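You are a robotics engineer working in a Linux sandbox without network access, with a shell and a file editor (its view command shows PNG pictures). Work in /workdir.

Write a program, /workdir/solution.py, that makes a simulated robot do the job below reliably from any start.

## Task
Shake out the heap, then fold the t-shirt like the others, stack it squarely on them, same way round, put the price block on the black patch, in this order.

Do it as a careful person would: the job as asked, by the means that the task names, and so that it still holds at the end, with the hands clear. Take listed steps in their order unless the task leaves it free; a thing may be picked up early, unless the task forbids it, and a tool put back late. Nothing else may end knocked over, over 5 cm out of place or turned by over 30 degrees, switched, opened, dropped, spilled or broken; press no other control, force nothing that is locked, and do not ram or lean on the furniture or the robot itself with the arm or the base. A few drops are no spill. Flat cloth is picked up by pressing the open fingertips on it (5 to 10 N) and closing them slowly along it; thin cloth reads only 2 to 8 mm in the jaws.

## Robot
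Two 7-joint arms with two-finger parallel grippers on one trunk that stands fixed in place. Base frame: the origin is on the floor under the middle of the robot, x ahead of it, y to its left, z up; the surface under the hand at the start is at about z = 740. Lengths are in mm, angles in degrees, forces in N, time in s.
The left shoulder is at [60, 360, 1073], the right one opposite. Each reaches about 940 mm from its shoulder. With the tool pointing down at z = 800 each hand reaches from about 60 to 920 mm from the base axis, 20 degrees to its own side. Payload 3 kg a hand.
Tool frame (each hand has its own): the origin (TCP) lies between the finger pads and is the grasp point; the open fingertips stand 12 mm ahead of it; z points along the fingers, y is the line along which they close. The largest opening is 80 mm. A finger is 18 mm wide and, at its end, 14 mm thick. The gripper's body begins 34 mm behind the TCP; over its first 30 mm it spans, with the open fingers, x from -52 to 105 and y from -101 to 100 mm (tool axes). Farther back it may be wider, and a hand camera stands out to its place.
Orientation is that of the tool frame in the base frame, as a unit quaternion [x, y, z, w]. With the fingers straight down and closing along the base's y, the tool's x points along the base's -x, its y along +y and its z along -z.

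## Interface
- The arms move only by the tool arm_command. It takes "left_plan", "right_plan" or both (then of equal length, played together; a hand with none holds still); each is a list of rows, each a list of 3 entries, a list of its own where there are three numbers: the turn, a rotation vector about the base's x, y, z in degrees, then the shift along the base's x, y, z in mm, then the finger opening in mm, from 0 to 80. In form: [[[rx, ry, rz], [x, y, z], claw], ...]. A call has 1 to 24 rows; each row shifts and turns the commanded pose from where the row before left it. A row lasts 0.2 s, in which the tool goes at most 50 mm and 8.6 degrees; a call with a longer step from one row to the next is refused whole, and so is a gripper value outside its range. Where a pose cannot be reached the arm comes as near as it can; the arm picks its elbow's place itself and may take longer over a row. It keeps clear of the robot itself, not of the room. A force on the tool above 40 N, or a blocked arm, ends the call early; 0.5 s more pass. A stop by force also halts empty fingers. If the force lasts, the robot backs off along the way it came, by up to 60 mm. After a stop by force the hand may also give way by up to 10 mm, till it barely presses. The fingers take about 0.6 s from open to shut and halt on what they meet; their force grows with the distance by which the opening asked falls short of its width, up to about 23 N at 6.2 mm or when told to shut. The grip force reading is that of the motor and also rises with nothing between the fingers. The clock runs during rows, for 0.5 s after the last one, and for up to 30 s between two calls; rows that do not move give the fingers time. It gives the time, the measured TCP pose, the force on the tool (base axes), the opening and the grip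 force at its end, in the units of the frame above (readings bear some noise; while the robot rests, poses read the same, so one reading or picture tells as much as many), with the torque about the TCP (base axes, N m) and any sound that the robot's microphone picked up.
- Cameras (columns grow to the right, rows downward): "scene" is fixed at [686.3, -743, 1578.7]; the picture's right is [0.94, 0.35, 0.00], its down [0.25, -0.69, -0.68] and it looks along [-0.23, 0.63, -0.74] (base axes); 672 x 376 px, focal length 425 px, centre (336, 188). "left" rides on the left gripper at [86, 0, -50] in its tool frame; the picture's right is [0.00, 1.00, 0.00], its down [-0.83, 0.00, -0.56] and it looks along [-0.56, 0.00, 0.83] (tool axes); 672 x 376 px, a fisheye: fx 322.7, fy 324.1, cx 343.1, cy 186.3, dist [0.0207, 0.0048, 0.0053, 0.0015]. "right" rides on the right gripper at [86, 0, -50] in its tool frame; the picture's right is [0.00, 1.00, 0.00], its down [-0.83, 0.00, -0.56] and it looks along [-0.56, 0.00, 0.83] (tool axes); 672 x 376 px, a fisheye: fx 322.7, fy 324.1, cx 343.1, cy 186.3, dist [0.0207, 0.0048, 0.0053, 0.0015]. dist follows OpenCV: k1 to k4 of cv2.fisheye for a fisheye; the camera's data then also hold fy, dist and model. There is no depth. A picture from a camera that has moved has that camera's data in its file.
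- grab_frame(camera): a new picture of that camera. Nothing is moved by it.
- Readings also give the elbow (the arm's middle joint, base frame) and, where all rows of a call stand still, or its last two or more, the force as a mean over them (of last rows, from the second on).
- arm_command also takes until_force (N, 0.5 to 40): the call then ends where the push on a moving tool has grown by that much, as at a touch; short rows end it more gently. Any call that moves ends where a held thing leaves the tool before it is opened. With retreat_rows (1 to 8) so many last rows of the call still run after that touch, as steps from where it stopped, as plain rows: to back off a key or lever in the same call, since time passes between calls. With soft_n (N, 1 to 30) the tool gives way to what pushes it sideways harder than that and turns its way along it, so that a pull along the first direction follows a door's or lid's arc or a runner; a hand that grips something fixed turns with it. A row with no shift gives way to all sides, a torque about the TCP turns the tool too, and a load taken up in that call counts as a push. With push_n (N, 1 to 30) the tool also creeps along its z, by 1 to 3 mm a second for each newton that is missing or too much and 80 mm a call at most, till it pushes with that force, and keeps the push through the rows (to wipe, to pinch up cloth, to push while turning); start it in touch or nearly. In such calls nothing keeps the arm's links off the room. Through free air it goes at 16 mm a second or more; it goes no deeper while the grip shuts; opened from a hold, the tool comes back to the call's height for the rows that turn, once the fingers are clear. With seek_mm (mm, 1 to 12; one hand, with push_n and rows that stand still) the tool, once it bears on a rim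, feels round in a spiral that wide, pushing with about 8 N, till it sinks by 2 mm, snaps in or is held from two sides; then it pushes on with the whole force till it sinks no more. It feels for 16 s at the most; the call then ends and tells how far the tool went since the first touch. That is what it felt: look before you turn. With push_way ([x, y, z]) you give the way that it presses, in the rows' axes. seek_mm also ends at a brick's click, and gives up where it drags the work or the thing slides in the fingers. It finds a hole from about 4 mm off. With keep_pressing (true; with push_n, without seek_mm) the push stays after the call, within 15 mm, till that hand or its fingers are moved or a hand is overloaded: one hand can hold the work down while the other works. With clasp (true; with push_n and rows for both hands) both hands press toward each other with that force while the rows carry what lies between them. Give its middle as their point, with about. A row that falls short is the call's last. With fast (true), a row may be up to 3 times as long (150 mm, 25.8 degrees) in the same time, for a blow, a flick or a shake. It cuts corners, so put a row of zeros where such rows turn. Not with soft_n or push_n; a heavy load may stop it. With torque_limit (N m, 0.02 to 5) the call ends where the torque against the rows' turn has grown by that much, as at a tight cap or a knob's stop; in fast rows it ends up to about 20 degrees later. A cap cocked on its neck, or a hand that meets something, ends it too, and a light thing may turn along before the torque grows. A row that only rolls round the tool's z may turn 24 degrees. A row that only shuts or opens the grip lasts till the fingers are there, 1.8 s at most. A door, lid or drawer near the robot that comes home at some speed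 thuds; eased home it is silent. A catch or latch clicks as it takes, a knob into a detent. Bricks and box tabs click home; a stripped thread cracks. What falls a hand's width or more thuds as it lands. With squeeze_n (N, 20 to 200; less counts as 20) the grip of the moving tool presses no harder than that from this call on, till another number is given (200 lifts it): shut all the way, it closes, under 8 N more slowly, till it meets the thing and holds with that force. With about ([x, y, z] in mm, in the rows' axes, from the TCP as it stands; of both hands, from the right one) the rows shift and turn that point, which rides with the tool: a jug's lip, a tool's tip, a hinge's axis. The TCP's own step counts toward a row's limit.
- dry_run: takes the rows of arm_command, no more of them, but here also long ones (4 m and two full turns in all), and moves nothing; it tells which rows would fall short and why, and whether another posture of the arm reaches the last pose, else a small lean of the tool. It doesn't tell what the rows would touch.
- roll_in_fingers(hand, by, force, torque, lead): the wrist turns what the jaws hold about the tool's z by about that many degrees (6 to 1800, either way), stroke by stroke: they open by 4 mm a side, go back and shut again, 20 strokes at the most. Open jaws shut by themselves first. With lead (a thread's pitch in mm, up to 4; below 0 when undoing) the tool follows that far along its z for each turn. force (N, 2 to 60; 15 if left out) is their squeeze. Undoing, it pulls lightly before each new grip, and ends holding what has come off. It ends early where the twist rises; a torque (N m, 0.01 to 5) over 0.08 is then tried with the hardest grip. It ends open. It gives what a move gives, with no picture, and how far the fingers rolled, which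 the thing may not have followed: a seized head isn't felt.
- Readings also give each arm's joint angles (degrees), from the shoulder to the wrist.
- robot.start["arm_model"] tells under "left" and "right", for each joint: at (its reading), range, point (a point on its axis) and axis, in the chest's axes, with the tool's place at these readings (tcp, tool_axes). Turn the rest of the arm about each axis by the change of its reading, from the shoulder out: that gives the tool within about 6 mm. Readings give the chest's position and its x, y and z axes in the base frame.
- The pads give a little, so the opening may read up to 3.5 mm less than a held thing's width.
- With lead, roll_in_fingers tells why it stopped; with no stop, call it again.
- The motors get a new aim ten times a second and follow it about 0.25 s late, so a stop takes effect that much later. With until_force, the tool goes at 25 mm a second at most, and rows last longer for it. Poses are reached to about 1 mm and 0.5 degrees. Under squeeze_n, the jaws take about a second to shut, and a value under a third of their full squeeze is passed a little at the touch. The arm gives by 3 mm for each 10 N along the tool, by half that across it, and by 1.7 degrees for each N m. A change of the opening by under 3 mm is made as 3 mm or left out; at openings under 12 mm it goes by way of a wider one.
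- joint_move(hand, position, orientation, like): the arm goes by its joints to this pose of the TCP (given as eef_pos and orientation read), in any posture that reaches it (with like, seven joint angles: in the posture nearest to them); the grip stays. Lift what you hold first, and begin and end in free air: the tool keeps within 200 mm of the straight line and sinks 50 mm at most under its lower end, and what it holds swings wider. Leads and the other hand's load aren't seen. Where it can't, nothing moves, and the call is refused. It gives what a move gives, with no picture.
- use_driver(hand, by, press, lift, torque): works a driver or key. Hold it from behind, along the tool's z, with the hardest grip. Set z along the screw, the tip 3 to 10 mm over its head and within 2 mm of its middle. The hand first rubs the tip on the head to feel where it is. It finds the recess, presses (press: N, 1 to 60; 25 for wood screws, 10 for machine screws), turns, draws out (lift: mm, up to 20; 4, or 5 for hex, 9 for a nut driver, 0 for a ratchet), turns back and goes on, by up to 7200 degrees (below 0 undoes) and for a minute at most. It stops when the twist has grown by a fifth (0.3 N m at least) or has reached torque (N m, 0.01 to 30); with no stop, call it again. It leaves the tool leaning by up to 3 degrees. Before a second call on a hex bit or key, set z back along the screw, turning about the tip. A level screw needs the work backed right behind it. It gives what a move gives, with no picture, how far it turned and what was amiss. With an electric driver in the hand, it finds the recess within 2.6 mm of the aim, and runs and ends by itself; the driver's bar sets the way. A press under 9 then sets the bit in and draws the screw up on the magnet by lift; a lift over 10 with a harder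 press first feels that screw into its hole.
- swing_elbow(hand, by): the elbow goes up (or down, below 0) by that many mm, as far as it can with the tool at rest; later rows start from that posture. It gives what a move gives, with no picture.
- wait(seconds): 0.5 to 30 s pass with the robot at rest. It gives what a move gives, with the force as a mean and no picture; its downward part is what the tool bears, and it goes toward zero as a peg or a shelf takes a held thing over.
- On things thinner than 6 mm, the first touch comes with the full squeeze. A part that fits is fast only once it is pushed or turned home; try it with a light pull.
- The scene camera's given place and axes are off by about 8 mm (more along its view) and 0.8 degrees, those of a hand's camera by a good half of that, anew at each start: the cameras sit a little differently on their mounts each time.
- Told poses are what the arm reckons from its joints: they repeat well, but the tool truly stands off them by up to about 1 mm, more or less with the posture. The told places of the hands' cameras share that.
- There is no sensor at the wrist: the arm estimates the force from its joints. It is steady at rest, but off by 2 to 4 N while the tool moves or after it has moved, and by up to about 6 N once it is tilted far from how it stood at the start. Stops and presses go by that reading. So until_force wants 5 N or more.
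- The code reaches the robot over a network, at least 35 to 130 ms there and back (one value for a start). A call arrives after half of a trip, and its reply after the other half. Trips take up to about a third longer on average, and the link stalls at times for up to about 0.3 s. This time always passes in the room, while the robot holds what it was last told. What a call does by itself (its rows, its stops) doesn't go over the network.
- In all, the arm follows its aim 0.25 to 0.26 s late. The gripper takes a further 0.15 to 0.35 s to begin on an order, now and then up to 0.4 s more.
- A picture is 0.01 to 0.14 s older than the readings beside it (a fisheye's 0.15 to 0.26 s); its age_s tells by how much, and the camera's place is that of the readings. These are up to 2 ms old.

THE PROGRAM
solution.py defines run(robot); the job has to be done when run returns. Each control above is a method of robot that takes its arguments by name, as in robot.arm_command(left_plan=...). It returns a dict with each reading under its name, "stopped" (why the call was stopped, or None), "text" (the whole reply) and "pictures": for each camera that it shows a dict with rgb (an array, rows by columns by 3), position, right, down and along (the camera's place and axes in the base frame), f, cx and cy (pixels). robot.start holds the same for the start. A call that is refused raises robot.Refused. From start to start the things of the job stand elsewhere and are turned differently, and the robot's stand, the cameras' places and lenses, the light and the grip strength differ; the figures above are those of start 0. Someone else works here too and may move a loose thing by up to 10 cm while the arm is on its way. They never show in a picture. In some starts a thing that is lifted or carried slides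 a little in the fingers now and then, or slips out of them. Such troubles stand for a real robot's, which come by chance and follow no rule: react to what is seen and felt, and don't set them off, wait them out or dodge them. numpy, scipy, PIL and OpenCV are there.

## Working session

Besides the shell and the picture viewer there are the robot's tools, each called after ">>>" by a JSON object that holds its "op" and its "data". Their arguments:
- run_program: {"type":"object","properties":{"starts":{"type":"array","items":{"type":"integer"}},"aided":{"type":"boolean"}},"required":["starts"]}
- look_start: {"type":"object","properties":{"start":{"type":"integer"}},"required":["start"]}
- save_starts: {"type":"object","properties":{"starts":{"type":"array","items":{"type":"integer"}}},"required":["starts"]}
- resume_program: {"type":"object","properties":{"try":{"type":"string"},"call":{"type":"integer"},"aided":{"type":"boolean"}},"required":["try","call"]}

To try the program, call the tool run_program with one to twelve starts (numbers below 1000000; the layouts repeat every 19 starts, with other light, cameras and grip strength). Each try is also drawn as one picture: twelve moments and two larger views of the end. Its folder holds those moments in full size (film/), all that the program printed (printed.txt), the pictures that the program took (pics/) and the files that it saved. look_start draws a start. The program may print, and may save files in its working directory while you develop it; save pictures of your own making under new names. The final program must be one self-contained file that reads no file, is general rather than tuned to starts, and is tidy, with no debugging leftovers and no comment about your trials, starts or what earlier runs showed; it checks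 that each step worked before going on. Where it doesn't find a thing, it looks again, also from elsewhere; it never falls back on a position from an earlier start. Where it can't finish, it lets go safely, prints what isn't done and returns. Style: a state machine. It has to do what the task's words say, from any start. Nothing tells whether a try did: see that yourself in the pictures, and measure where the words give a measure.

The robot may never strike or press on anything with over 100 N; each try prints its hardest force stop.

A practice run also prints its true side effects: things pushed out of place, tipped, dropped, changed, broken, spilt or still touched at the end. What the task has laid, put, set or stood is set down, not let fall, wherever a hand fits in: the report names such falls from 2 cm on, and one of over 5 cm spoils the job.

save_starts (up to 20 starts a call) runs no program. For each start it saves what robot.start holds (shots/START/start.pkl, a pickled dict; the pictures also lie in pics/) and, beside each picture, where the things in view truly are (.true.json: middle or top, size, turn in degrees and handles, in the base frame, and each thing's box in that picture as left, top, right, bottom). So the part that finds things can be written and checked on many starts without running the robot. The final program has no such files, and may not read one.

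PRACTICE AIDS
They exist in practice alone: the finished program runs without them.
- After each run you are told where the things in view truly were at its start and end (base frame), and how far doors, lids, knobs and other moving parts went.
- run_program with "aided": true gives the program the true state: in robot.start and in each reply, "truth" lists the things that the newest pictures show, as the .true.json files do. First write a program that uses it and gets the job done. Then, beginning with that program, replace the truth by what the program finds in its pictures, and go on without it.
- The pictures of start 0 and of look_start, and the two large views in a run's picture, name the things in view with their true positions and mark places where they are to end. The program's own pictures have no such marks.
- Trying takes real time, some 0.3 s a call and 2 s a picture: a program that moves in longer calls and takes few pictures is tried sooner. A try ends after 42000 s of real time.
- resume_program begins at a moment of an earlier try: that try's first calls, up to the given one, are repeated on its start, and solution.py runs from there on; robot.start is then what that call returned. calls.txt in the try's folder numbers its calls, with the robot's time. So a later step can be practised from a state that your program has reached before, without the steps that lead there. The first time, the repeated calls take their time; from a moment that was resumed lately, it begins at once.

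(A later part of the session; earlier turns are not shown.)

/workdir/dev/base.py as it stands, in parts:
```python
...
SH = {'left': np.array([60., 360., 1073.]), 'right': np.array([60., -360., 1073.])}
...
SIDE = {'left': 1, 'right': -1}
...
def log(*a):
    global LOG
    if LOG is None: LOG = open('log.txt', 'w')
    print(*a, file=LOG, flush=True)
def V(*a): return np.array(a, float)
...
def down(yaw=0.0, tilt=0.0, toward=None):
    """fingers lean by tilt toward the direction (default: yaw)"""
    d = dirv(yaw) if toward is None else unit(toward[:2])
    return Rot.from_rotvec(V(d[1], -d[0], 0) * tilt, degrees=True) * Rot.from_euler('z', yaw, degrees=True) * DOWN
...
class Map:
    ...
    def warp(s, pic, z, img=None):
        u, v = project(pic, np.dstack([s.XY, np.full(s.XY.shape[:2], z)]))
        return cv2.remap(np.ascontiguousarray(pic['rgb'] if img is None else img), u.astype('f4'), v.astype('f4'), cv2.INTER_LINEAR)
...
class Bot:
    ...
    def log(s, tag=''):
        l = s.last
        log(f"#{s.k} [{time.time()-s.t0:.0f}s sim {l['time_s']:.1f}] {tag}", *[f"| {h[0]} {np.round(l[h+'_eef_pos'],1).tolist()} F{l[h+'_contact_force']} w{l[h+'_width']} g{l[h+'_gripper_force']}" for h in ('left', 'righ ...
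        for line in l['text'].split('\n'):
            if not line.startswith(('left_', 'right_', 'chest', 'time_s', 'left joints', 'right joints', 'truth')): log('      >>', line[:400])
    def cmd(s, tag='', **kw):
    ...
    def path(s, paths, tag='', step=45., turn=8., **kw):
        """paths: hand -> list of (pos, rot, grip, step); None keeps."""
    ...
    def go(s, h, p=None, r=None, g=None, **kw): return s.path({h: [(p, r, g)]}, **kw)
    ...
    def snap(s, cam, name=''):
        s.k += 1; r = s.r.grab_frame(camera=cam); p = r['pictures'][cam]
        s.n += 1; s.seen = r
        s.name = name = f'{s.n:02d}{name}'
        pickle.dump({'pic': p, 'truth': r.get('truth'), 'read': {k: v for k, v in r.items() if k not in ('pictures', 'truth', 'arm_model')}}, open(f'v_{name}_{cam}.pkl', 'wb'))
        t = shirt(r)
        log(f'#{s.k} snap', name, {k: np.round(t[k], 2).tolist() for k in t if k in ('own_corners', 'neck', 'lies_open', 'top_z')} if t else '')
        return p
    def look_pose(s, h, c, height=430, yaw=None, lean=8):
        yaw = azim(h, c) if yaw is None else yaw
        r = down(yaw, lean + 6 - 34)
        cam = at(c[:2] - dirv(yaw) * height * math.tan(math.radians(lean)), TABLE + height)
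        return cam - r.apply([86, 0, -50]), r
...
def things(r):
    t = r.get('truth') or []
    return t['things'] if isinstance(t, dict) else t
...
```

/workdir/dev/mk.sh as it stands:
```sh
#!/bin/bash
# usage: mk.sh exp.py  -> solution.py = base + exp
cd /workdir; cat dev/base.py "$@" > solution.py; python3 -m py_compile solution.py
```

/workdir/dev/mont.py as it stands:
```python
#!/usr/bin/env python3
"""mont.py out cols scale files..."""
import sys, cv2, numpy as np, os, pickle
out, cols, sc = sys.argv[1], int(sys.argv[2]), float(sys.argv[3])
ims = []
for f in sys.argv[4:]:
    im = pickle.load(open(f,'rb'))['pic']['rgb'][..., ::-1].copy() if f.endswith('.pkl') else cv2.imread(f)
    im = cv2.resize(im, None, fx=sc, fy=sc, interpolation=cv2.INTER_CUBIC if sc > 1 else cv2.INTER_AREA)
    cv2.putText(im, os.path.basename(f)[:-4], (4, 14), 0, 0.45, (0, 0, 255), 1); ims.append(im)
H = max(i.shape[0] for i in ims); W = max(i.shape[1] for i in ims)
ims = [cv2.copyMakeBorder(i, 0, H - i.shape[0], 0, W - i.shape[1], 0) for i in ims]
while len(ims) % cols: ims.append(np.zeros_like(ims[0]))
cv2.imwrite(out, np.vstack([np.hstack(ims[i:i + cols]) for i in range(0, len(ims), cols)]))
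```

```bash
cd /workdir; grep -v "stops so far" runs/004_start7/log.txt | cut -c1-230 | head -40; grep -h ">>" runs/004_start{11,12,13}/log.txt | grep -v "stops so far" | cut -c1-200; dev/mont.py /tmp/m.png 4 0.7 runs/004_start7/film/{03,05,06,07,08,09,10,11}*.png
```

```text
#1 [35s sim 3.4] pinch down | l [693.7, 266.9, 754.8] F[-1.5, 0.1, 7.0] w35.7 g0.0 | r [548.5, -364.6, 1040.9] F[0.7, 0.9, 0.6] w80.1 g0.1
#2 [78s sim 5.1] pinch shut | l [694.0, 266.4, 754.8] F[0.9, -0.2, 5.9] w3.3 g22.8 | r [548.5, -364.7, 1040.9] F[0.9, 0.9, 0.4] w80.1 g0.0
#3 snap 01held {'top_z': 848.0, 'own_corners': [[618.0, 163.0, 742.0], [707.0, 139.0, 741.0], [782.0, 96.0, 742.0], [693.0, 266.0, 745.0]], 'lies_open': 0.23, 'neck': [819.0, 202.0, 749.0]}
#4 [150s sim 8.8] lift | l [560.5, -107.1, 1250.5] F[-1.2, 0.2, -1.0] w3.3 g22.8 | r [439.0, -456.7, 1100.0] F[2.4, 0.2, -1.1] w80.1 g0.2
#5 [166s sim 9.7] lay | l [558.3, -150.5, 1221.2] F[0.0, -1.4, -0.1] w3.3 g23.4 | r [439.1, -456.7, 1100.1] F[0.1, 0.4, 0.4] w80.1 g0.2
      >> left hand out of reach, approached as far as the arm can: row 2 (row 2: the arm is stretched; short by 11.0 mm and 0.0 degrees)
      !! left off by 615
#6 [195s sim 11.7]  | l [558.6, -150.6, 1220.7] F[0.3, 0.8, -0.9] w3.3 g23.1 | r [439.5, -457.6, 1099.5] F[0.3, 2.3, 0.0] w80.1 g0.1
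      >> the right forearm leant on something, up to 377 N
      >> heard: crash
      >> stopped in row 1 (right hand): the arm was blocked (forearm on something outside); the commanded pose is now the measured one
      !! right off by 438
#7 snap 02strip1 {'top_z': 1219.0, 'own_corners': [[640.0, -120.0, 941.0], [506.0, -136.0, 785.0], [565.0, -169.0, 798.0], [558.0, -150.0, 1211.0]], 'lies_open': 0.12, 'neck': [558.0, -214.0, 995.0]}
#8 [262s sim 15.8] pinch down | l [558.7, -150.6, 1220.6] F[0.1, 0.3, -0.6] w3.3 g22.5 | r [616.5, -132.9, 752.4] F[-0.3, 0.9, 1.3] w36.0 g0.1
      >> the right forearm leant on something, up to 7 N
#9 [283s sim 17.1] pinch shut | l [558.7, -150.6, 1220.6] F[0.1, 0.3, -0.6] w3.3 g22.9 | r [616.5, -132.8, 752.4] F[0.2, 0.3, 0.2] w0.0 g18.0
#10 snap 03held {'top_z': 1219.0, 'own_corners': [[662.0, -36.0, 975.0], [581.0, 3.0, 811.0], [645.0, -49.0, 823.0], [558.0, -150.0, 1210.0]], 'lies_open': 0.14, 'neck': [610.0, -93.0, 1000.0]}
half span 236.0449745281606
#11 [347s sim 20.9] up | l [619.8, 238.4, 1179.3] F[-1.8, 0.1, -1.5] w3.3 g23.0 | r [620.0, -192.9, 1180.0] F[0.9, 0.8, -1.1] w0.0 g17.8
#12 [372s sim 23.5] stretch | l [620.5, 288.3, 1179.6] F[0.0, -0.7, -0.8] w3.3 g22.7 | r [620.0, -242.8, 1180.1] F[1.1, 0.4, -2.2] w0.0 g17.8
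half span 262.5502353604681
#13 snap 04hang {'top_z': 1177.0, 'own_corners': [[692.0, 279.0, 895.0], [591.0, 305.0, 742.0], [612.0, 268.0, 754.0], [620.0, 289.0, 1169.0]], 'lies_open': 0.12, 'neck': [599.0, 239.0, 951.0]}
#14 [398s sim 26.2] shake | l [620.1, 285.5, 1160.3] F[-1.2, -0.5, 0.0] w3.3 g23.6 | r [619.6, -239.3, 1160.1] F[-0.1, 0.7, -0.8] w0.0 g17.9
#15 [447s sim 30.3] lay | l [387.0, 285.8, 780.2] F[-1.1, 0.6, -1.2] w3.3 g23.2 | r [388.5, -239.6, 781.4] F[0.8, 0.7, 0.3] w2.7 g0.0
      >> stopped in row 17 (right hand): the force on the tool passed its limit at 66 N (the readings are from after the stop); the commanded pose is now the measured one
      !! left off by 30
      !! right off by 31
#16 [460s sim 31.6] grip | l [387.7, 286.2, 780.9] F[-1.1, 0.1, -0.9] w49.8 g0.1 | r [388.8, -239.5, 781.4] F[0.7, 0.8, 0.3] w49.8 g0.0
#17 [470s sim 35.4]  | l [399.7, 399.8, 999.9] F[-0.2, -0.6, -1.6] w49.8 g0.1 | r [563.4, 24.0, 1094.0] F[-0.2, 2.0, -0.4] w79.8 g0.1
#18 snap 05laid {'top_z': 803.0, 'own_corners': [[618.0, 295.0, 794.0], [575.0, 339.0, 735.0], [645.0, 281.0, 741.0], [354.0, 280.0, 750.0]], 'lies_open': 0.33, 'neck': [568.0, 232.0, 744.0]}
      >> left hand out of reach, approached as far as the arm can: row 1 (row 1: the arm is stretched; short by 21.0 mm and 0.0 degrees)
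      >> the right forearm leant on something, up to 122 N
      >> stopped in row 1 (right hand): the arm was blocked; the commanded pose is now the measured one
      >> the right forearm leant on something, up to 10 N
      >> the left wrist leant on something, up to 48 N
      >> stopped in row 5 (left hand): the arm was blocked; the commanded pose is now the measured one
      >> left hand out of reach, approached as far as the arm can: row 3 (row 3: the arm is stretched; short by 32.0 mm and 0.0 degrees)
      >> the right forearm leant on something, up to 44 N
      >> stopped in row 1 (right hand): the arm was blocked (forearm on something outside); the commanded pose is now the measured one
      >> stopped in row 17 (right hand): the force on the tool passed its limit at 58 N (the readings are from after the stop); the commanded pose is now the measured one
      >> left hand out of reach, approached as far as the arm can: row 15 (row 15: the arm is stretched; short by 36.0 mm and 3.0 degrees)
      >> left hand out of reach, approached as far as the arm can: row 1 (row 1: the arm is stretched; short by 34.0 mm and 0.0 degrees)
      >> the right forearm leant on something, up to 97 N
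      >> hardest press of base, trunk or arm so far: 93 N
      >> stopped in row 1 (right hand): the arm was blocked (forearm on something outside); the commanded pose is now the measured one
      >> hardest press of base, trunk or arm so far: 93 N
      >> hardest press of base, trunk or arm so far: 93 N
      >> hardest press of base, trunk or arm so far: 93 N
      >> hardest press of base, trunk or arm so far: 93 N
      >> hardest press of base, trunk or arm so far: 93 N
      >> hardest press of base, trunk or arm so far: 93 N
      >> hardest press of base, trunk or arm so far: 93 N
      >> hardest press of base, trunk or arm so far: 93 N
```

View /tmp/m.png

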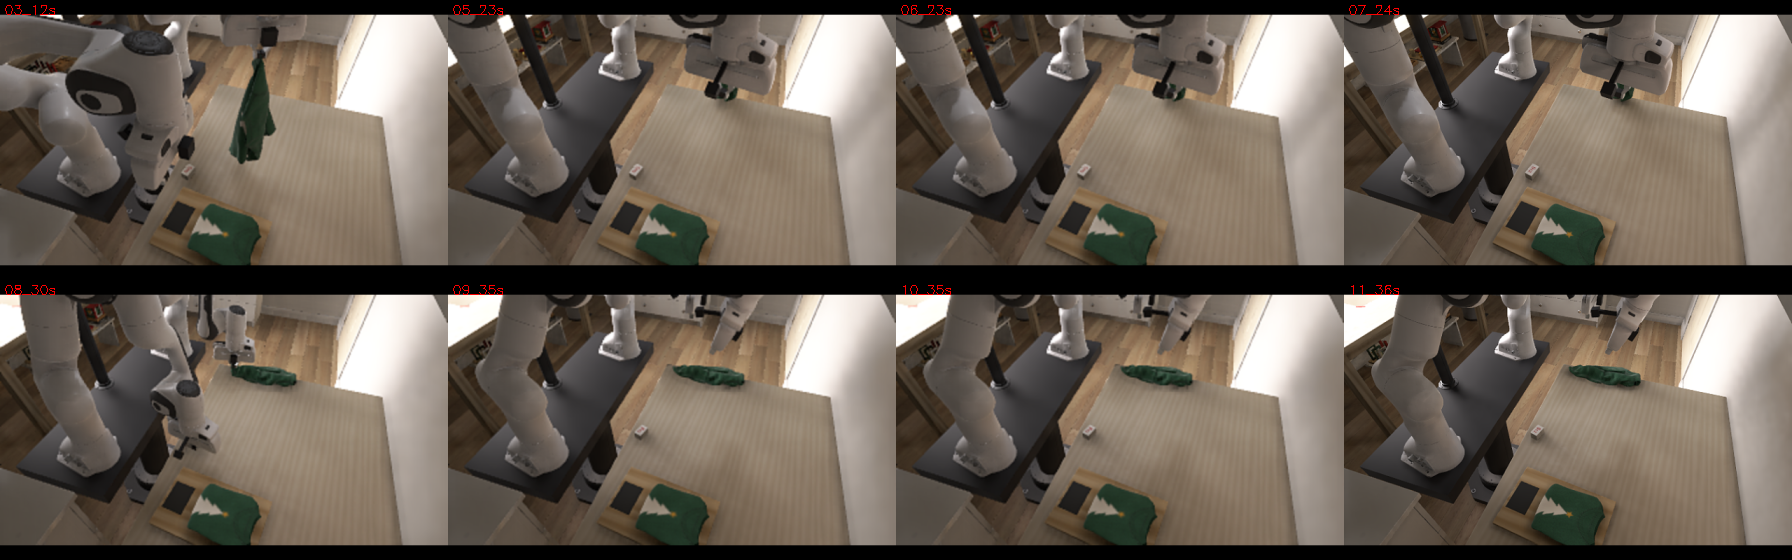

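```bash
cd /workdir
python3 - <<'EOF'
import re
s=open('/workdir/dev/base.py').read()
s=s.replace("""g{l[h+'_gripper_force']}" for h in""","""g{l[h+'_gripper_force']} E{np.round(l[h+'_elbow']).astype(int).tolist()}" for h in""")
s=s.replace("'right joints', 'truth')","'right joints', 'truth', 'stops so far')")
open('/workdir/dev/base.py','w').write(s)
EOF
cat > dev/e4.py <<'EOF'
def run(robot):
    b = Bot(robot); rec = []
    def note(): 
        rec.append({k: v for k, v in b.last.items() if k not in ('pictures', 'truth')}); log('      q', b.last['left_joint angles'], b.last['right_joint angles'])
    b.path({'left': [(V(450, 300, 1100), down(0))], 'right': [(V(500, -300, 1100), down(0))]}); note()
    b.go('right', V(500, -300, 1100), down(-90, 35)); note(); b.snap('right'); log([(t['name'], t.get('centre'), t.get('size'), t.get('yaw')) for t in things(b.seen)])
    b.go('right', V(500, -300, 1100), down(-108, 50)); note(); b.snap('right'); log([(t['name'], t.get('centre'), t.get('size'), t.get('yaw')) for t in things(b.seen)])
    b.go('right', V(500, -300, 1100), down(0, 0)); note()
    b.go('right', V(500, -300, 1100), down(10, 50)); note(); b.snap('right'); log([(t['name'], t.get('centre'), t.get('size'), t.get('yaw')) for t in things(b.seen)])
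    b.go('right', V(500, -300, 1100), down(0, 0)); note()
    b.go('left', V(450, 300, 1100), down(70, 50)); note(); b.snap('left'); log([(t['name'], t.get('centre'), t.get('size'), t.get('yaw')) for t in things(b.seen)])
    b.go('left', V(450, 360, 1100), down(0, 0)); note()
    for rows in ([[[0, 0, 0], [0, 400, 0], 80]], [[[0, 0, 0], [0, 600, 0], 80]], [[[0, 0, 0], [500, 0, 0], 80]]):
        r = robot.dry_run(right_plan=rows); log('DRY', {k: v for k, v in r.items() if k not in ('pictures', 'truth')})
    lp, lr = b.look_pose('right', V(560, 0)); b.go('right', lp, lr); note()
    lp, lr = b.look_pose('right', V(560, 0), yaw=0); b.go('right', lp, lr); note()
    b.go('right', V(400, -100, 900), down(90)); note()
    b.go('right', V(350, -250, 900), down(90, 30)); note()
    b.go('right', V(600, -100, 1200), down(90, 30)); note()
    b.go('right', V(500, -300, 1100), down(0, 0)); note()
    pickle.dump(rec, open('rec.pkl', 'wb'))
EOF
dev/mk.sh dev/e4.py
```

```text
(no output)
```

>>> {"op": "run_program", "data": {"starts": [7,3], "aided": true}}

```text
start 7: the program ran to its end; ended at 33 s after 21 calls; force stops 0; side effects: none; picture: runs/005_start7/film.png
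truly, at the start (base frame, mm): green t-shirt middle [718.0, 173.0, 775.0], its own corners (two of the hem, then the upper outer ends) [[619.0, 163.0, 742.0], [707.0, 139.0, 741.0], [782.0, 95.0, 741.0], [695.0, 275.0, 741.0]], the middle of its top edge [819.0, 202.0, 748.0], 23% lying open; price block middle [366.0, -252.0, 755.0], turned -103.0 degrees; black patch top [405.0, -427.0, 754.0], turned -96.0 degrees; folded green t-shirt middle [569.0, -448.0, 782.0], turned -95.0 degrees; folded green t-shirt middle [574.0, -444.0, 762.0], turned -97.0 degrees; pine display board middle [524.0, -440.0, 747.0], turned -96.0 degrees
truly, at the end (base frame, mm): green t-shirt middle [718.0, 173.0, 775.0], its own corners (two of the hem, then the upper outer ends) [[619.0, 163.0, 742.0], [707.0, 139.0, 741.0], [782.0, 95.0, 741.0], [695.0, 275.0, 741.0]], the middle of its top edge [819.0, 202.0, 748.0], 23% lying open; price block middle [366.0, -252.0, 755.0], turned -103.0 degrees; black patch top [405.0, -427.0, 754.0], turned -96.0 degrees; folded green t-shirt middle [569.0, -448.0, 782.0], turned -95.0 degrees; folded green t-shirt middle [574.0, -444.0, 762.0], turned -97.0 degrees; pine display board middle [524.0, -440.0, 747.0], turned -96.0 degrees

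start 3: the program ran to its end; ended at 37 s after 21 calls; force stops 0; side effects: none; picture: runs/005_start3/film.png
truly, at the start (base frame, mm): green t-shirt middle [660.0, 389.0, 775.0], its own corners (two of the hem, then the upper outer ends) [[617.0, 299.0, 742.0], [683.0, 362.0, 741.0], [760.0, 403.0, 741.0], [562.0, 423.0, 741.0]], the middle of its top edge [689.0, 490.0, 748.0], 23% lying open; price block middle [616.0, -195.0, 755.0], turned -60.0 degrees; black patch top [835.0, -304.0, 754.0], turned -35.0 degrees
truly, at the end (base frame, mm): green t-shirt middle [660.0, 389.0, 775.0], its own corners (two of the hem, then the upper outer ends) [[617.0, 299.0, 742.0], [683.0, 362.0, 741.0], [760.0, 403.0, 741.0], [562.0, 423.0, 741.0]], the middle of its top edge [689.0, 490.0, 748.0], 23% lying open; price block middle [616.0, -195.0, 755.0], turned -60.0 degrees; black patch top [835.0, -304.0, 754.0], turned -35.0 degrees
```

```bash
cd /workdir; sed -E 's/F\[[^]]*\] w[0-9.]+ g[0-9.]+//g' runs/005_start7/log.txt | cut -c1-700; grep lamp runs/005_start3/log.txt;  dev/mont.py /tmp/m.png 4 0.7 runs/005_start{7,3}/v_*.pkl
```

```text
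#1 [1s sim 1.6]  | l [449.3, 300.1, 1099.4]  E[-15, 386, 1390] | r [500.0, -299.7, 1099.6]  E[33, -354, 1398]
      q [14.0, -28.6, -4.8, 142.9, -2.3, 65.6, 10.8] [2.4, -19.4, 5.0, 134.9, 1.7, 64.3, 6.3]
#2 [3s sim 4.5]  | l [449.1, 299.9, 1099.9]  E[-15, 386, 1390] | r [500.3, -299.7, 1100.0]  E[54, -307, 1395]
      q [14.0, -28.5, -4.7, 142.8, -2.5, 65.7, 11.0] [-17.9, -15.8, 36.0, 130.5, -25.2, 74.6, 115.9]
#3 snap 01 {'top_z': 860.0, 'own_corners': [[619.0, 163.0, 742.0], [707.0, 139.0, 741.0], [782.0, 95.0, 741.0], [695.0, 275.0, 741.0]], 'lies_open': 0.23, 'neck': [819.0, 202.0, 748.0]}
[('green t-shirt', [718.0, 173.0, 775.0], None, None), ('price block', [366.0, -252.0, 755.0], [50.0, 30.0, 30.0], -103.0), ('black patch', None, [100.0, 70.0], -96.0), ('folded green t-shirt', [569.0, -448.0, 782.0], [180.0, 199.0, 20.0], -95.0), ('folded green t-shirt', [574.0, -444.0, 762.0], [180.0, 199.0, 20.0], -97.0), ('pine display board', [524.0, -440.0, 747.0], [220.0, 330.0, 14.0], -96.0)]
#4 [4s sim 6.0]  | l [449.4, 300.3, 1099.7]  E[-15, 386, 1390] | r [500.1, -299.4, 1099.7]  E[86, -193, 1353]
      q [14.0, -28.5, -4.7, 142.8, -2.5, 65.7, 10.9] [-69.7, -29.3, 84.2, 120.1, -14.9, 87.7, 118.7]
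#5 snap 02 {'top_z': 860.0, 'own_corners': [[619.0, 163.0, 742.0], [707.0, 139.0, 741.0], [782.0, 95.0, 741.0], [695.0, 275.0, 741.0]], 'lies_open': 0.23, 'neck': [819.0, 202.0, 748.0]}
[('green t-shirt', [718.0, 173.0, 775.0], None, None), ('price block', [366.0, -252.0, 755.0], [50.0, 30.0, 30.0], -103.0), ('black patch', None, [100.0, 70.0], -96.0), ('folded green t-shirt', [569.0, -448.0, 782.0], [180.0, 199.0, 20.0], -95.0), ('folded green t-shirt', [574.0, -444.0, 762.0], [180.0, 199.0, 20.0], -97.0), ('pine display board', [524.0, -440.0, 747.0], [220.0, 330.0, 14.0], -96.0)]
#6 [7s sim 9.6]  | l [449.1, 299.9, 1099.8]  E[-15, 386, 1390] | r [500.0, -300.4, 1100.0]  E[30, -314, 1395]
      q [14.0, -28.5, -4.7, 142.8, -2.5, 65.7, 10.9] [-18.6, -21.1, 24.0, 134.6, 9.5, 65.1, -0.3]
#7 [8s sim 11.5]  | l [449.4, 300.2, 1099.6]  E[-14, 386, 1390] | r [500.0, -300.0, 1100.1]  E[-33, -375, 1386]
      q [14.0, -28.5, -4.7, 142.8, -2.5, 65.6, 10.9] [12.6, -31.3, 3.8, 165.7, 36.6, -5.2, -31.4]
#8 snap 03 {'top_z': 860.0, 'own_corners': [[619.0, 163.0, 742.0], [707.0, 139.0, 741.0], [782.0, 95.0, 741.0], [695.0, 275.0, 741.0]], 'lies_open': 0.23, 'neck': [819.0, 202.0, 748.0]}
[('green t-shirt', [718.0, 173.0, 775.0], None, None), ('price block', [366.0, -252.0, 755.0], [50.0, 30.0, 30.0], -103.0), ('black patch', None, [100.0, 70.0], -96.0), ('folded green t-shirt', [569.0, -448.0, 782.0], [180.0, 199.0, 20.0], -95.0), ('folded green t-shirt', [574.0, -444.0, 762.0], [180.0, 199.0, 20.0], -97.0), ('pine display board', [524.0, -440.0, 747.0], [220.0, 330.0, 14.0], -96.0)]
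#9 [10s sim 13.5]  | l [449.3, 299.9, 1099.7]  E[-14, 385, 1390] | r [499.7, -300.3, 1100.2]  E[28, -307, 1394]
      q [14.0, -28.5, -4.7, 142.8, -2.5, 65.6, 11.0] [-21.6, -21.8, 26.8, 134.8, 10.5, 65.0, -0.9]
#10 [12s sim 16.3]  | l [449.8, 299.7, 1100.2]  E[-44, 275, 1370] | r [499.9, -300.3, 1100.1]  E[28, -307, 1394]
      q [-15.9, -33.8, 40.5, 148.1, -33.0, 62.7, 105.8] [-21.5, -21.9, 26.8, 134.9, 10.6, 64.8, -1.0]
#11 snap 04 {'top_z': 860.0, 'own_corners': [[619.0, 163.0, 742.0], [707.0, 139.0, 741.0], [782.0, 95.0, 741.0], [695.0, 275.0, 741.0]], 'lies_open': 0.23, 'neck': [819.0, 202.0, 748.0]}
[('green t-shirt', [718.0, 173.0, 775.0], None, None), ('price block', [366.0, -252.0, 755.0], [50.0, 30.0, 30.0], -103.0), ('black patch', None, [100.0, 70.0], -96.0), ('folded green t-shirt', [569.0, -448.0, 782.0], [180.0, 199.0, 20.0], -95.0), ('folded green t-shirt', [574.0, -444.0, 762.0], [180.0, 199.0, 20.0], -97.0), ('pine display board', [524.0, -440.0, 747.0], [220.0, 330.0, 14.0], -96.0)]
#12 [14s sim 19.1]  | l [449.6, 360.3, 1100.4]  E[-21, 395, 1387] | r [499.8, -300.4, 1099.8]  E[29, -308, 1394]
      q [12.5, -29.8, -11.4, 143.3, -5.8, 66.2, 4.6] [-21.6, -21.6, 26.9, 134.5, 10.3, 65.3, -0.8]
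DRY {'stopped': None, 'text': 'every row is in reach', 'every row is in reach': ''}
DRY {'stopped': None, 'text': 'right hand would fall short: row 1 (row 1: the arm would meet the other arm; short by 63.0 mm and 0.0 degrees; no clear posture reaches the last pose from here; it does with the tool turned by [30.0, 0.0, 0.0] degrees about the base axes)', 'right hand would fall short': 'row 1 (row 1: the arm would meet the other arm; short by 63.0 mm and 0.0 degrees; no clear posture reaches the last pose from here; it does with the tool turned by [30.0, 0.0, 0.0] degrees about the base axes)'}
DRY {'stopped': None, 'text': 'right hand would fall short: row 1 (row 1: the arm is stretched; short by 174.0 mm and 0.0 degrees; no clear posture reaches the last pose from here)', 'right hand would fall short': 'row 1 (row 1: the arm is stretched; short by 174.0 mm and 0.0 degrees; no clear posture reaches the last pose from here)'}
#13 [16s sim 21.4]  | l [449.7, 360.7, 1100.3]  E[-21, 395, 1387] | r [562.7, 1.9, 1093.0]  E[277, -285, 1305]
      q [12.4, -29.8, -11.3, 143.3, -5.9, 66.1, 4.8] [4.5, 33.2, 44.2, 75.1, -18.8, 100.2, 11.8]
#14 [17s sim 23.1]  | l [449.8, 360.4, 1100.1]  E[-21, 394, 1387] | r [563.6, -0.4, 1093.6]  E[265, -302, 1321]
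      q [12.4, -29.8, -11.3, 143.3, -5.8, 66.1, 4.8] [1.3, 28.4, 40.2, 81.3, -4.9, 92.0, 40.8]
#15 [18s sim 26.0]  | l [449.9, 360.6, 1100.0]  E[-21, 394, 1387] | r [400.4, -100.0, 901.1]  E[104, -304, 1392]
      q [12.4, -29.8, -11.3, 143.3, -5.8, 66.1, 4.8] [-13.3, -3.9, 51.6, 150.9, 5.3, 31.6, -56.6]
#16 [19s sim 27.4]  | l [450.0, 360.6, 1100.0]  E[-21, 394, 1387] | r [350.4, -249.4, 900.2]  E[17, -337, 1396]
      q [12.4, -29.8, -11.3, 143.3, -5.8, 66.1, 4.8] [-1.6, -21.9, 15.7, 171.0, 62.0, 40.4, -129.4]
#17 [20s sim 29.9]  | l [449.7, 360.4, 1100.2]  E[-21, 394, 1387] | r [600.4, -99.4, 1200.8]  E[140, -335, 1389]
      q [12.4, -29.8, -11.2, 143.3, -5.9, 66.1, 4.8] [-3.1, 0.4, 21.0, 103.9, 30.4, 68.8, -81.7]
#18 [22s sim 32.9]  | l [449.8, 360.5, 1100.1]  E[-21, 394, 1387] | r [500.5, -300.7, 1100.8]  E[30, -308, 1394]
      q [12.4, -29.8, -11.2, 143.3, -5.8, 66.1, 4.8] [-21.9, -21.6, 26.9, 134.3, 10.5, 65.5, -1.1]
```

View /tmp/m.png

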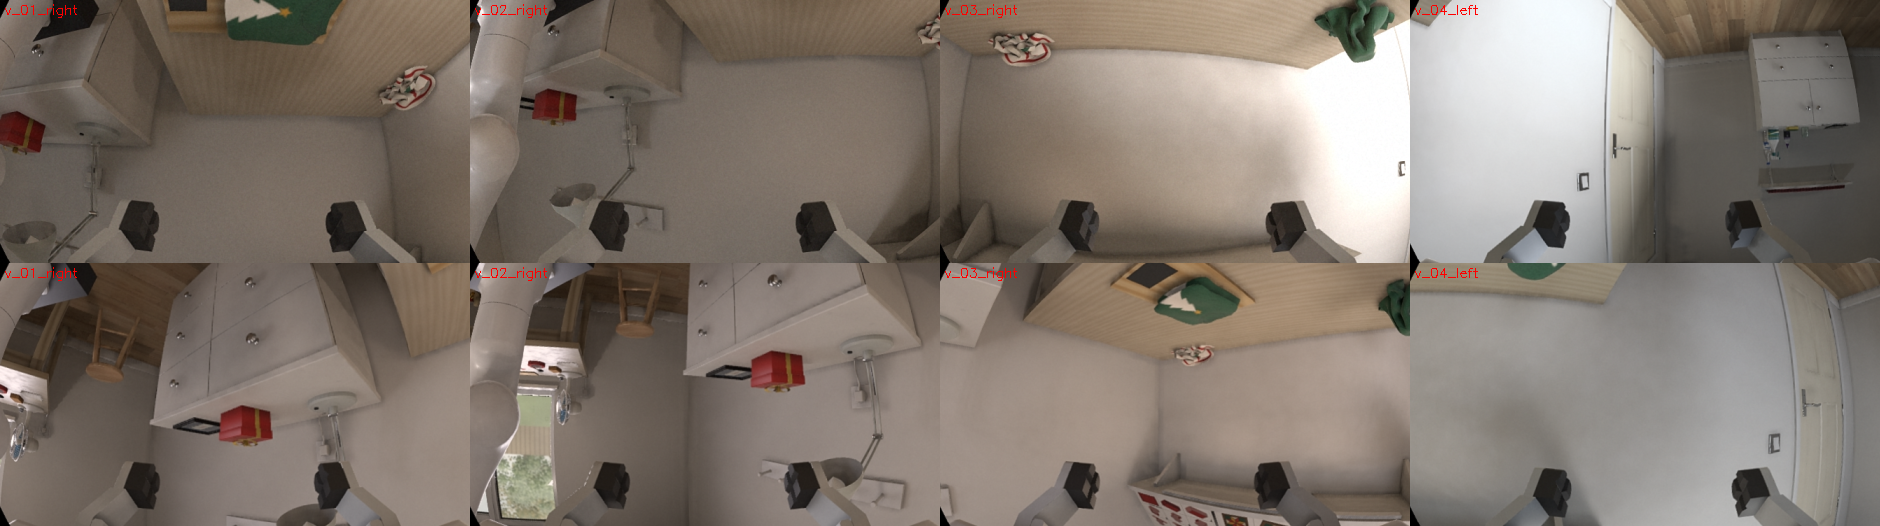

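```bash
cd /workdir
cat > dev/e5.py <<'EOF'
def run(robot):
    b = Bot(robot)
    b.path({h: [(V(440, 250 * SIDE[h], 1200), down(0))] for h in SH})
    for h in SH: b.snap(h, 'far')
    b.path({h: [(V(400, 250 * SIDE[h], 1200), down(0, -25))] for h in SH})
    for h in SH: b.snap(h, 'near')
EOF
dev/mk.sh dev/e5.py
```

```text
(no output)
```

>>> {"op": "run_program", "data": {"starts": [1,2,4,5,6,8,10,11,15,16,17,18], "aided": true}}

```text
start 1: the program ran to its end; ended at 3 s after 6 calls; force stops 0; side effects: none; picture: runs/006_start1/film.png
truly, at the start (base frame, mm): green t-shirt middle [677.0, 442.0, 775.0], its own corners (two of the hem, then the upper outer ends) [[641.0, 349.0, 742.0], [703.0, 416.0, 741.0], [776.0, 464.0, 741.0], [577.0, 467.0, 741.0]], the middle of its top edge [698.0, 545.0, 748.0], 23% lying open; price block middle [630.0, -193.0, 755.0], turned -63.0 degrees; black patch top [780.0, -320.0, 754.0], turned -46.0 degrees
truly, at the end (base frame, mm): green t-shirt middle [677.0, 442.0, 775.0], its own corners (two of the hem, then the upper outer ends) [[641.0, 349.0, 742.0], [703.0, 416.0, 741.0], [776.0, 464.0, 741.0], [577.0, 467.0, 741.0]], the middle of its top edge [698.0, 545.0, 748.0], 23% lying open; price block middle [630.0, -193.0, 755.0], turned -63.0 degrees; black patch top [780.0, -320.0, 754.0], turned -46.0 degrees

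start 2: the program ran to its end; ended at 3 s after 6 calls; force stops 0; side effects: none; picture: runs/006_start2/film.png
truly, at the start (base frame, mm): green t-shirt middle [664.0, 80.0, 775.0], its own corners (two of the hem, then the upper outer ends) [[580.0, 27.0, 742.0], [669.0, 44.0, 741.0], [756.0, 38.0, 741.0], [599.0, 161.0, 741.0]], the middle of its top edge [743.0, 150.0, 748.0], 23% lying open; price block middle [315.0, -329.0, 755.0], turned -98.0 degrees; black patch top [337.0, -526.0, 754.0], turned -98.0 degrees; folded green t-shirt middle [499.0, -553.0, 782.0], turned -97.0 degrees; pine display board middle [455.0, -543.0, 747.0], turned -98.0 degrees; folded green t-shirt middle [504.0, -549.0, 762.0], turned -99.0 degrees
truly, at the end (base frame, mm): green t-shirt middle [664.0, 80.0, 775.0], its own corners (two of the hem, then the upper outer ends) [[580.0, 27.0, 742.0], [669.0, 44.0, 741.0], [756.0, 38.0, 741.0], [599.0, 161.0, 741.0]], the middle of its top edge [743.0, 150.0, 748.0], 23% lying open; price block middle [315.0, -329.0, 755.0], turned -98.0 degrees; black patch top [337.0, -526.0, 754.0], turned -98.0 degrees

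start 4: the program ran to its end; ended at 5 s after 6 calls; force stops 0; side effects: none; picture: runs/006_start4/film.png
truly, at the start (base frame, mm): green t-shirt middle [679.0, 406.0, 775.0], its own corners (two of the hem, then the upper outer ends) [[628.0, 319.0, 742.0], [700.0, 376.0, 741.0], [780.0, 411.0, 741.0], [583.0, 447.0, 741.0]], the middle of its top edge [716.0, 504.0, 748.0], 22% lying open; price block middle [648.0, -203.0, 755.0], turned -49.0 degrees; black patch top [805.0, -335.0, 754.0], turned -39.0 degrees; folded green t-shirt middle [913.0, -210.0, 782.0], turned -38.0 degrees; pine display board middle [881.0, -242.0, 747.0], turned -39.0 degrees; folded green t-shirt middle [910.0, -200.0, 762.0], turned -41.0 degrees
truly, at the end (base frame, mm): green t-shirt middle [679.0, 406.0, 775.0], its own corners (two of the hem, then the upper outer ends) [[628.0, 319.0, 742.0], [700.0, 376.0, 741.0], [780.0, 411.0, 741.0], [583.0, 447.0, 741.0]], the middle of its top edge [716.0, 504.0, 748.0], 22% lying open; price block middle [648.0, -203.0, 755.0], turned -49.0 degrees; black patch top [805.0, -335.0, 754.0], turned -39.0 degrees

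start 5: the program ran to its end; ended at 3 s after 6 calls; force stops 0; side effects: none; picture: runs/006_start5/film.png
truly, at the start (base frame, mm): green t-shirt middle [683.0, 422.0, 775.0], its own corners (two of the hem, then the upper outer ends) [[608.0, 356.0, 742.0], [693.0, 387.0, 741.0], [781.0, 395.0, 741.0], [605.0, 491.0, 741.0]], the middle of its top edge [749.0, 503.0, 748.0], 22% lying open; price block middle [653.0, -217.0, 755.0], turned -40.0 degrees; black patch top [831.0, -316.0, 754.0], turned -41.0 degrees
truly, at the end (base frame, mm): green t-shirt middle [683.0, 422.0, 775.0], its own corners (two of the hem, then the upper outer ends) [[608.0, 356.0, 742.0], [693.0, 387.0, 741.0], [781.0, 395.0, 741.0], [605.0, 491.0, 741.0]], the middle of its top edge [749.0, 503.0, 748.0], 22% lying open; price block middle [653.0, -217.0, 755.0], turned -40.0 degrees; black patch top [831.0, -316.0, 754.0], turned -41.0 degrees

start 6: the program ran to its end; ended at 5 s after 6 calls; force stops 0; side effects: none; picture: runs/006_start6/film.png
truly, at the start (base frame, mm): green t-shirt middle [795.0, 183.0, 775.0], its own corners (two of the hem, then the upper outer ends) [[695.0, 177.0, 742.0], [782.0, 149.0, 741.0], [856.0, 102.0, 741.0], [776.0, 285.0, 741.0]], the middle of its top edge [897.0, 207.0, 748.0], 22% lying open; price block middle [303.0, -232.0, 755.0], turned -89.0 degrees; black patch top [341.0, -415.0, 754.0], turned -96.0 degrees; folded green t-shirt middle [505.0, -435.0, 782.0], turned -95.0 degrees; folded green t-shirt middle [511.0, -431.0, 762.0], turned -97.0 degrees; pine display board middle [461.0, -427.0, 747.0], turned -96.0 degrees
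truly, at the end (base frame, mm): green t-shirt middle [795.0, 183.0, 775.0], its own corners (two of the hem, then the upper outer ends) [[695.0, 177.0, 742.0], [782.0, 149.0, 741.0], [856.0, 102.0, 741.0], [776.0, 285.0, 741.0]], the middle of its top edge [897.0, 207.0, 748.0], 22% lying open; price block middle [303.0, -232.0, 755.0], turned -89.0 degrees; black patch top [341.0, -415.0, 754.0], turned -96.0 degrees

start 8: the program ran to its end; ended at 4 s after 6 calls; force stops 0; side effects: none; picture: runs/006_start8/film.png
truly, at the start (base frame, mm): green t-shirt middle [678.0, 419.0, 775.0], its own corners (two of the hem, then the upper outer ends) [[634.0, 330.0, 742.0], [701.0, 391.0, 741.0], [779.0, 432.0, 741.0], [580.0, 454.0, 741.0]], the middle of its top edge [708.0, 520.0, 748.0], 23% lying open; price block middle [631.0, -215.0, 755.0], turned -20.0 degrees; black patch top [800.0, -281.0, 754.0], turned -54.0 degrees; pine display board middle [897.0, -211.0, 747.0], turned -54.0 degrees; folded green t-shirt middle [936.0, -188.0, 782.0], turned -53.0 degrees; folded green t-shirt middle [937.0, -182.0, 762.0], turned -56.0 degrees
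truly, at the end (base frame, mm): green t-shirt middle [678.0, 419.0, 775.0], its own corners (two of the hem, then the upper outer ends) [[634.0, 330.0, 742.0], [701.0, 391.0, 741.0], [779.0, 432.0, 741.0], [580.0, 454.0, 741.0]], the middle of its top edge [708.0, 520.0, 748.0], 23% lying open; price block middle [631.0, -215.0, 755.0], turned -20.0 degrees; black patch top [800.0, -281.0, 754.0], turned -54.0 degrees

start 10: the program ran to its end; ended at 3 s after 6 calls; force stops 0; side effects: none; picture: runs/006_start10/film.png
truly, at the start (base frame, mm): green t-shirt middle [646.0, 500.0, 775.0], its own corners (two of the hem, then the upper outer ends) [[610.0, 407.0, 742.0], [672.0, 474.0, 741.0], [745.0, 522.0, 741.0], [545.0, 526.0, 741.0]], the middle of its top edge [667.0, 603.0, 748.0], 22% lying open; price block middle [633.0, -149.0, 755.0], turned -56.0 degrees; black patch top [810.0, -255.0, 754.0], turned -41.0 degrees
truly, at the end (base frame, mm): green t-shirt middle [646.0, 500.0, 775.0], its own corners (two of the hem, then the upper outer ends) [[610.0, 407.0, 742.0], [672.0, 474.0, 741.0], [745.0, 522.0, 741.0], [545.0, 526.0, 741.0]], the middle of its top edge [667.0, 603.0, 748.0], 22% lying open; price block middle [633.0, -149.0, 755.0], turned -56.0 degrees; black patch top [810.0, -255.0, 754.0], turned -41.0 degrees

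start 11: the program ran to its end; ended at 4 s after 6 calls; force stops 0; side effects: none; picture: runs/006_start11/film.png
truly, at the start (base frame, mm): green t-shirt middle [747.0, 156.0, 775.0], its own corners (two of the hem, then the upper outer ends) [[647.0, 149.0, 742.0], [734.0, 122.0, 741.0], [808.0, 75.0, 741.0], [728.0, 258.0, 741.0]], the middle of its top edge [849.0, 179.0, 748.0], 22% lying open; price block middle [296.0, -247.0, 755.0], turned -76.0 degrees; black patch top [383.0, -473.0, 754.0], turned -84.0 degrees; folded green t-shirt middle [548.0, -461.0, 782.0], turned -83.0 degrees; folded green t-shirt middle [553.0, -452.0, 762.0], turned -86.0 degrees; pine display board middle [503.0, -461.0, 747.0], turned -84.0 degrees
truly, at the end (base frame, mm): green t-shirt middle [747.0, 156.0, 775.0], its own corners (two of the hem, then the upper outer ends) [[647.0, 149.0, 742.0], [734.0, 122.0, 741.0], [808.0, 75.0, 741.0], [728.0, 258.0, 741.0]], the middle of its top edge [849.0, 179.0, 748.0], 22% lying open; price block middle [296.0, -247.0, 755.0], turned -76.0 degrees; black patch top [383.0, -473.0, 754.0], turned -84.0 degrees

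start 15: the program ran to its end; ended at 4 s after 6 calls; force stops 0; side effects: none; picture: runs/006_start15/film.png
truly, at the start (base frame, mm): green t-shirt middle [654.0, 406.0, 775.0], its own corners (two of the hem, then the upper outer ends) [[594.0, 326.0, 742.0], [671.0, 374.0, 741.0], [755.0, 400.0, 741.0], [563.0, 458.0, 741.0]], the middle of its top edge [701.0, 500.0, 748.0], 23% lying open; price block middle [647.0, -201.0, 755.0], turned -23.0 degrees; black patch top [827.0, -314.0, 754.0], turned -35.0 degrees; folded green t-shirt middle [925.0, -181.0, 782.0], turned -34.0 degrees; pine display board middle [896.0, -216.0, 747.0], turned -35.0 degrees; folded green t-shirt middle [921.0, -172.0, 762.0], turned -37.0 degrees
truly, at the end (base frame, mm): green t-shirt middle [654.0, 406.0, 775.0], its own corners (two of the hem, then the upper outer ends) [[594.0, 326.0, 742.0], [671.0, 374.0, 741.0], [755.0, 400.0, 741.0], [563.0, 458.0, 741.0]], the middle of its top edge [701.0, 500.0, 748.0], 23% lying open; price block middle [647.0, -201.0, 755.0], turned -23.0 degrees; black patch top [827.0, -314.0, 754.0], turned -35.0 degrees

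start 16: the program ran to its end; ended at 5 s after 6 calls; force stops 0; side effects: none; picture: runs/006_start16/film.png
truly, at the start (base frame, mm): green t-shirt middle [713.0, -103.0, 775.0], its own corners (two of the hem, then the upper outer ends) [[622.0, -144.0, 742.0], [713.0, -139.0, 741.0], [798.0, -157.0, 741.0], [659.0, -14.0, 741.0]], the middle of its top edge [800.0, -44.0, 748.0], 23% lying open; price block middle [294.0, -484.0, 755.0], turned -96.0 degrees; black patch top [345.0, -668.0, 754.0], turned -90.0 degrees; desk lamp middle [-40.0, -981.0, 1088.0], turned -180.0 degrees; top left craft chest drawer middle [-131.0, -959.0, 693.0], slid to 0.0 (shut 0.0, open 343.0)
truly, at the end (base frame, mm): green t-shirt middle [713.0, -103.0, 775.0], its own corners (two of the hem, then the upper outer ends) [[622.0, -144.0, 742.0], [713.0, -139.0, 741.0], [798.0, -157.0, 741.0], [659.0, -14.0, 741.0]], the middle of its top edge [800.0, -44.0, 748.0], 23% lying open; price block middle [294.0, -484.0, 755.0], turned -96.0 degrees; black patch top [345.0, -668.0, 754.0], turned -90.0 degrees
truly, parts that move: top left craft chest drawer slides from 0 (shut) to 343 (open) mm: 0 at the start, 0 to 0 on the way, 0 at the end

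start 17: the program ran to its end; ended at 3 s after 6 calls; force stops 0; side effects: none; picture: runs/006_start17/film.png
truly, at the start (base frame, mm): green t-shirt middle [649.0, 357.0, 775.0], its own corners (two of the hem, then the upper outer ends) [[629.0, 259.0, 742.0], [678.0, 336.0, 741.0], [743.0, 395.0, 741.0], [545.0, 366.0, 741.0]], the middle of its top edge [653.0, 462.0, 748.0], 22% lying open; price block middle [640.0, -222.0, 755.0], turned -42.0 degrees; black patch top [793.0, -296.0, 754.0], turned -47.0 degrees; pine display board middle [880.0, -214.0, 747.0], turned -47.0 degrees
truly, at the end (base frame, mm): green t-shirt middle [649.0, 357.0, 775.0], its own corners (two of the hem, then the upper outer ends) [[629.0, 259.0, 742.0], [678.0, 336.0, 741.0], [743.0, 395.0, 741.0], [545.0, 366.0, 741.0]], the middle of its top edge [653.0, 462.0, 748.0], 22% lying open; price block middle [640.0, -222.0, 755.0], turned -42.0 degrees; black patch top [793.0, -296.0, 754.0], turned -47.0 degrees

start 18: the program ran to its end; ended at 4 s after 6 calls; force stops 0; side effects: none; picture: runs/006_start18/film.png
truly, at the start (base frame, mm): green t-shirt middle [644.0, 549.0, 775.0], its own corners (two of the hem, then the upper outer ends) [[594.0, 463.0, 742.0], [665.0, 520.0, 741.0], [745.0, 555.0, 741.0], [549.0, 590.0, 741.0]], the middle of its top edge [681.0, 647.0, 748.0], 23% lying open; price block middle [629.0, -55.0, 755.0], turned -34.0 degrees; black patch top [764.0, -170.0, 754.0], turned -49.0 degrees; pine display board middle [854.0, -91.0, 747.0], turned -49.0 degrees; folded green t-shirt middle [891.0, -64.0, 782.0], turned -48.0 degrees; folded green t-shirt middle [891.0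, -57.0, 762.0], turned -50.0 degrees
truly, at the end (base frame, mm): green t-shirt middle [644.0, 549.0, 775.0], its own corners (two of the hem, then the upper outer ends) [[594.0, 463.0, 742.0], [665.0, 520.0, 741.0], [745.0, 555.0, 741.0], [549.0, 590.0, 741.0]], the middle of its top edge [681.0, 647.0, 748.0], 23% lying open; price block middle [629.0, -55.0, 755.0], turned -34.0 degrees; black patch top [764.0, -170.0, 754.0], turned -49.0 degrees
```

```bash
cd /workdir
cat > /tmp/t.py <<'EOF'
import sys,glob; sys.path.insert(0,'dev')
from base import *
out=[];out2=[]
for i in [2,4,5,8,10,16,17,18]:
    pics=[pickle.load(open(f,'rb'))['pic'] for f in sorted(glob.glob(f'runs/006_start{i}/v_*.pkl'))]
    mp=Map(V(600,0),half=800,res=4)
    row=[]
    for p in pics:
        im=mp.warp(p,740)
        row.append(im)
    ok=[mp.warp(p,740,(np.arange(376)[:,None]<275)*np.ones((376,672),'f4'))>.99 for p in pics]
    best=np.argmax([ok[k]/(1+np.linalg.norm(mp.XY-pics[k]['position'][:2]-V(150*(k<2),0),axis=2)) for k in range(4)],0)
    im=np.zeros_like(row[0])
    for k in range(4): im[(best==k)&ok[k]]=row[k][(best==k)&ok[k]]
    f=np.log(cv2.GaussianBlur(im.astype('f4'),(0,0),1)+3)
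    ch=np.dstack([(f[...,0]-f[...,2])*300,(f[...,0]-f[...,2])*300,(f[...,0]-f[...,2])*300]).clip(0,255).astype('u1')
    out.append(im[60:330,:,::-1]); out2.append(ch[60:330])
cv2.imwrite('/tmp/m.png',np.vstack([np.hstack(out[:4]),np.hstack(out2[:4]),np.hstack(out[4:]),np.hstack(out2[4:])]))
EOF
python3 /tmp/t.py
```

```text
(no output)
```

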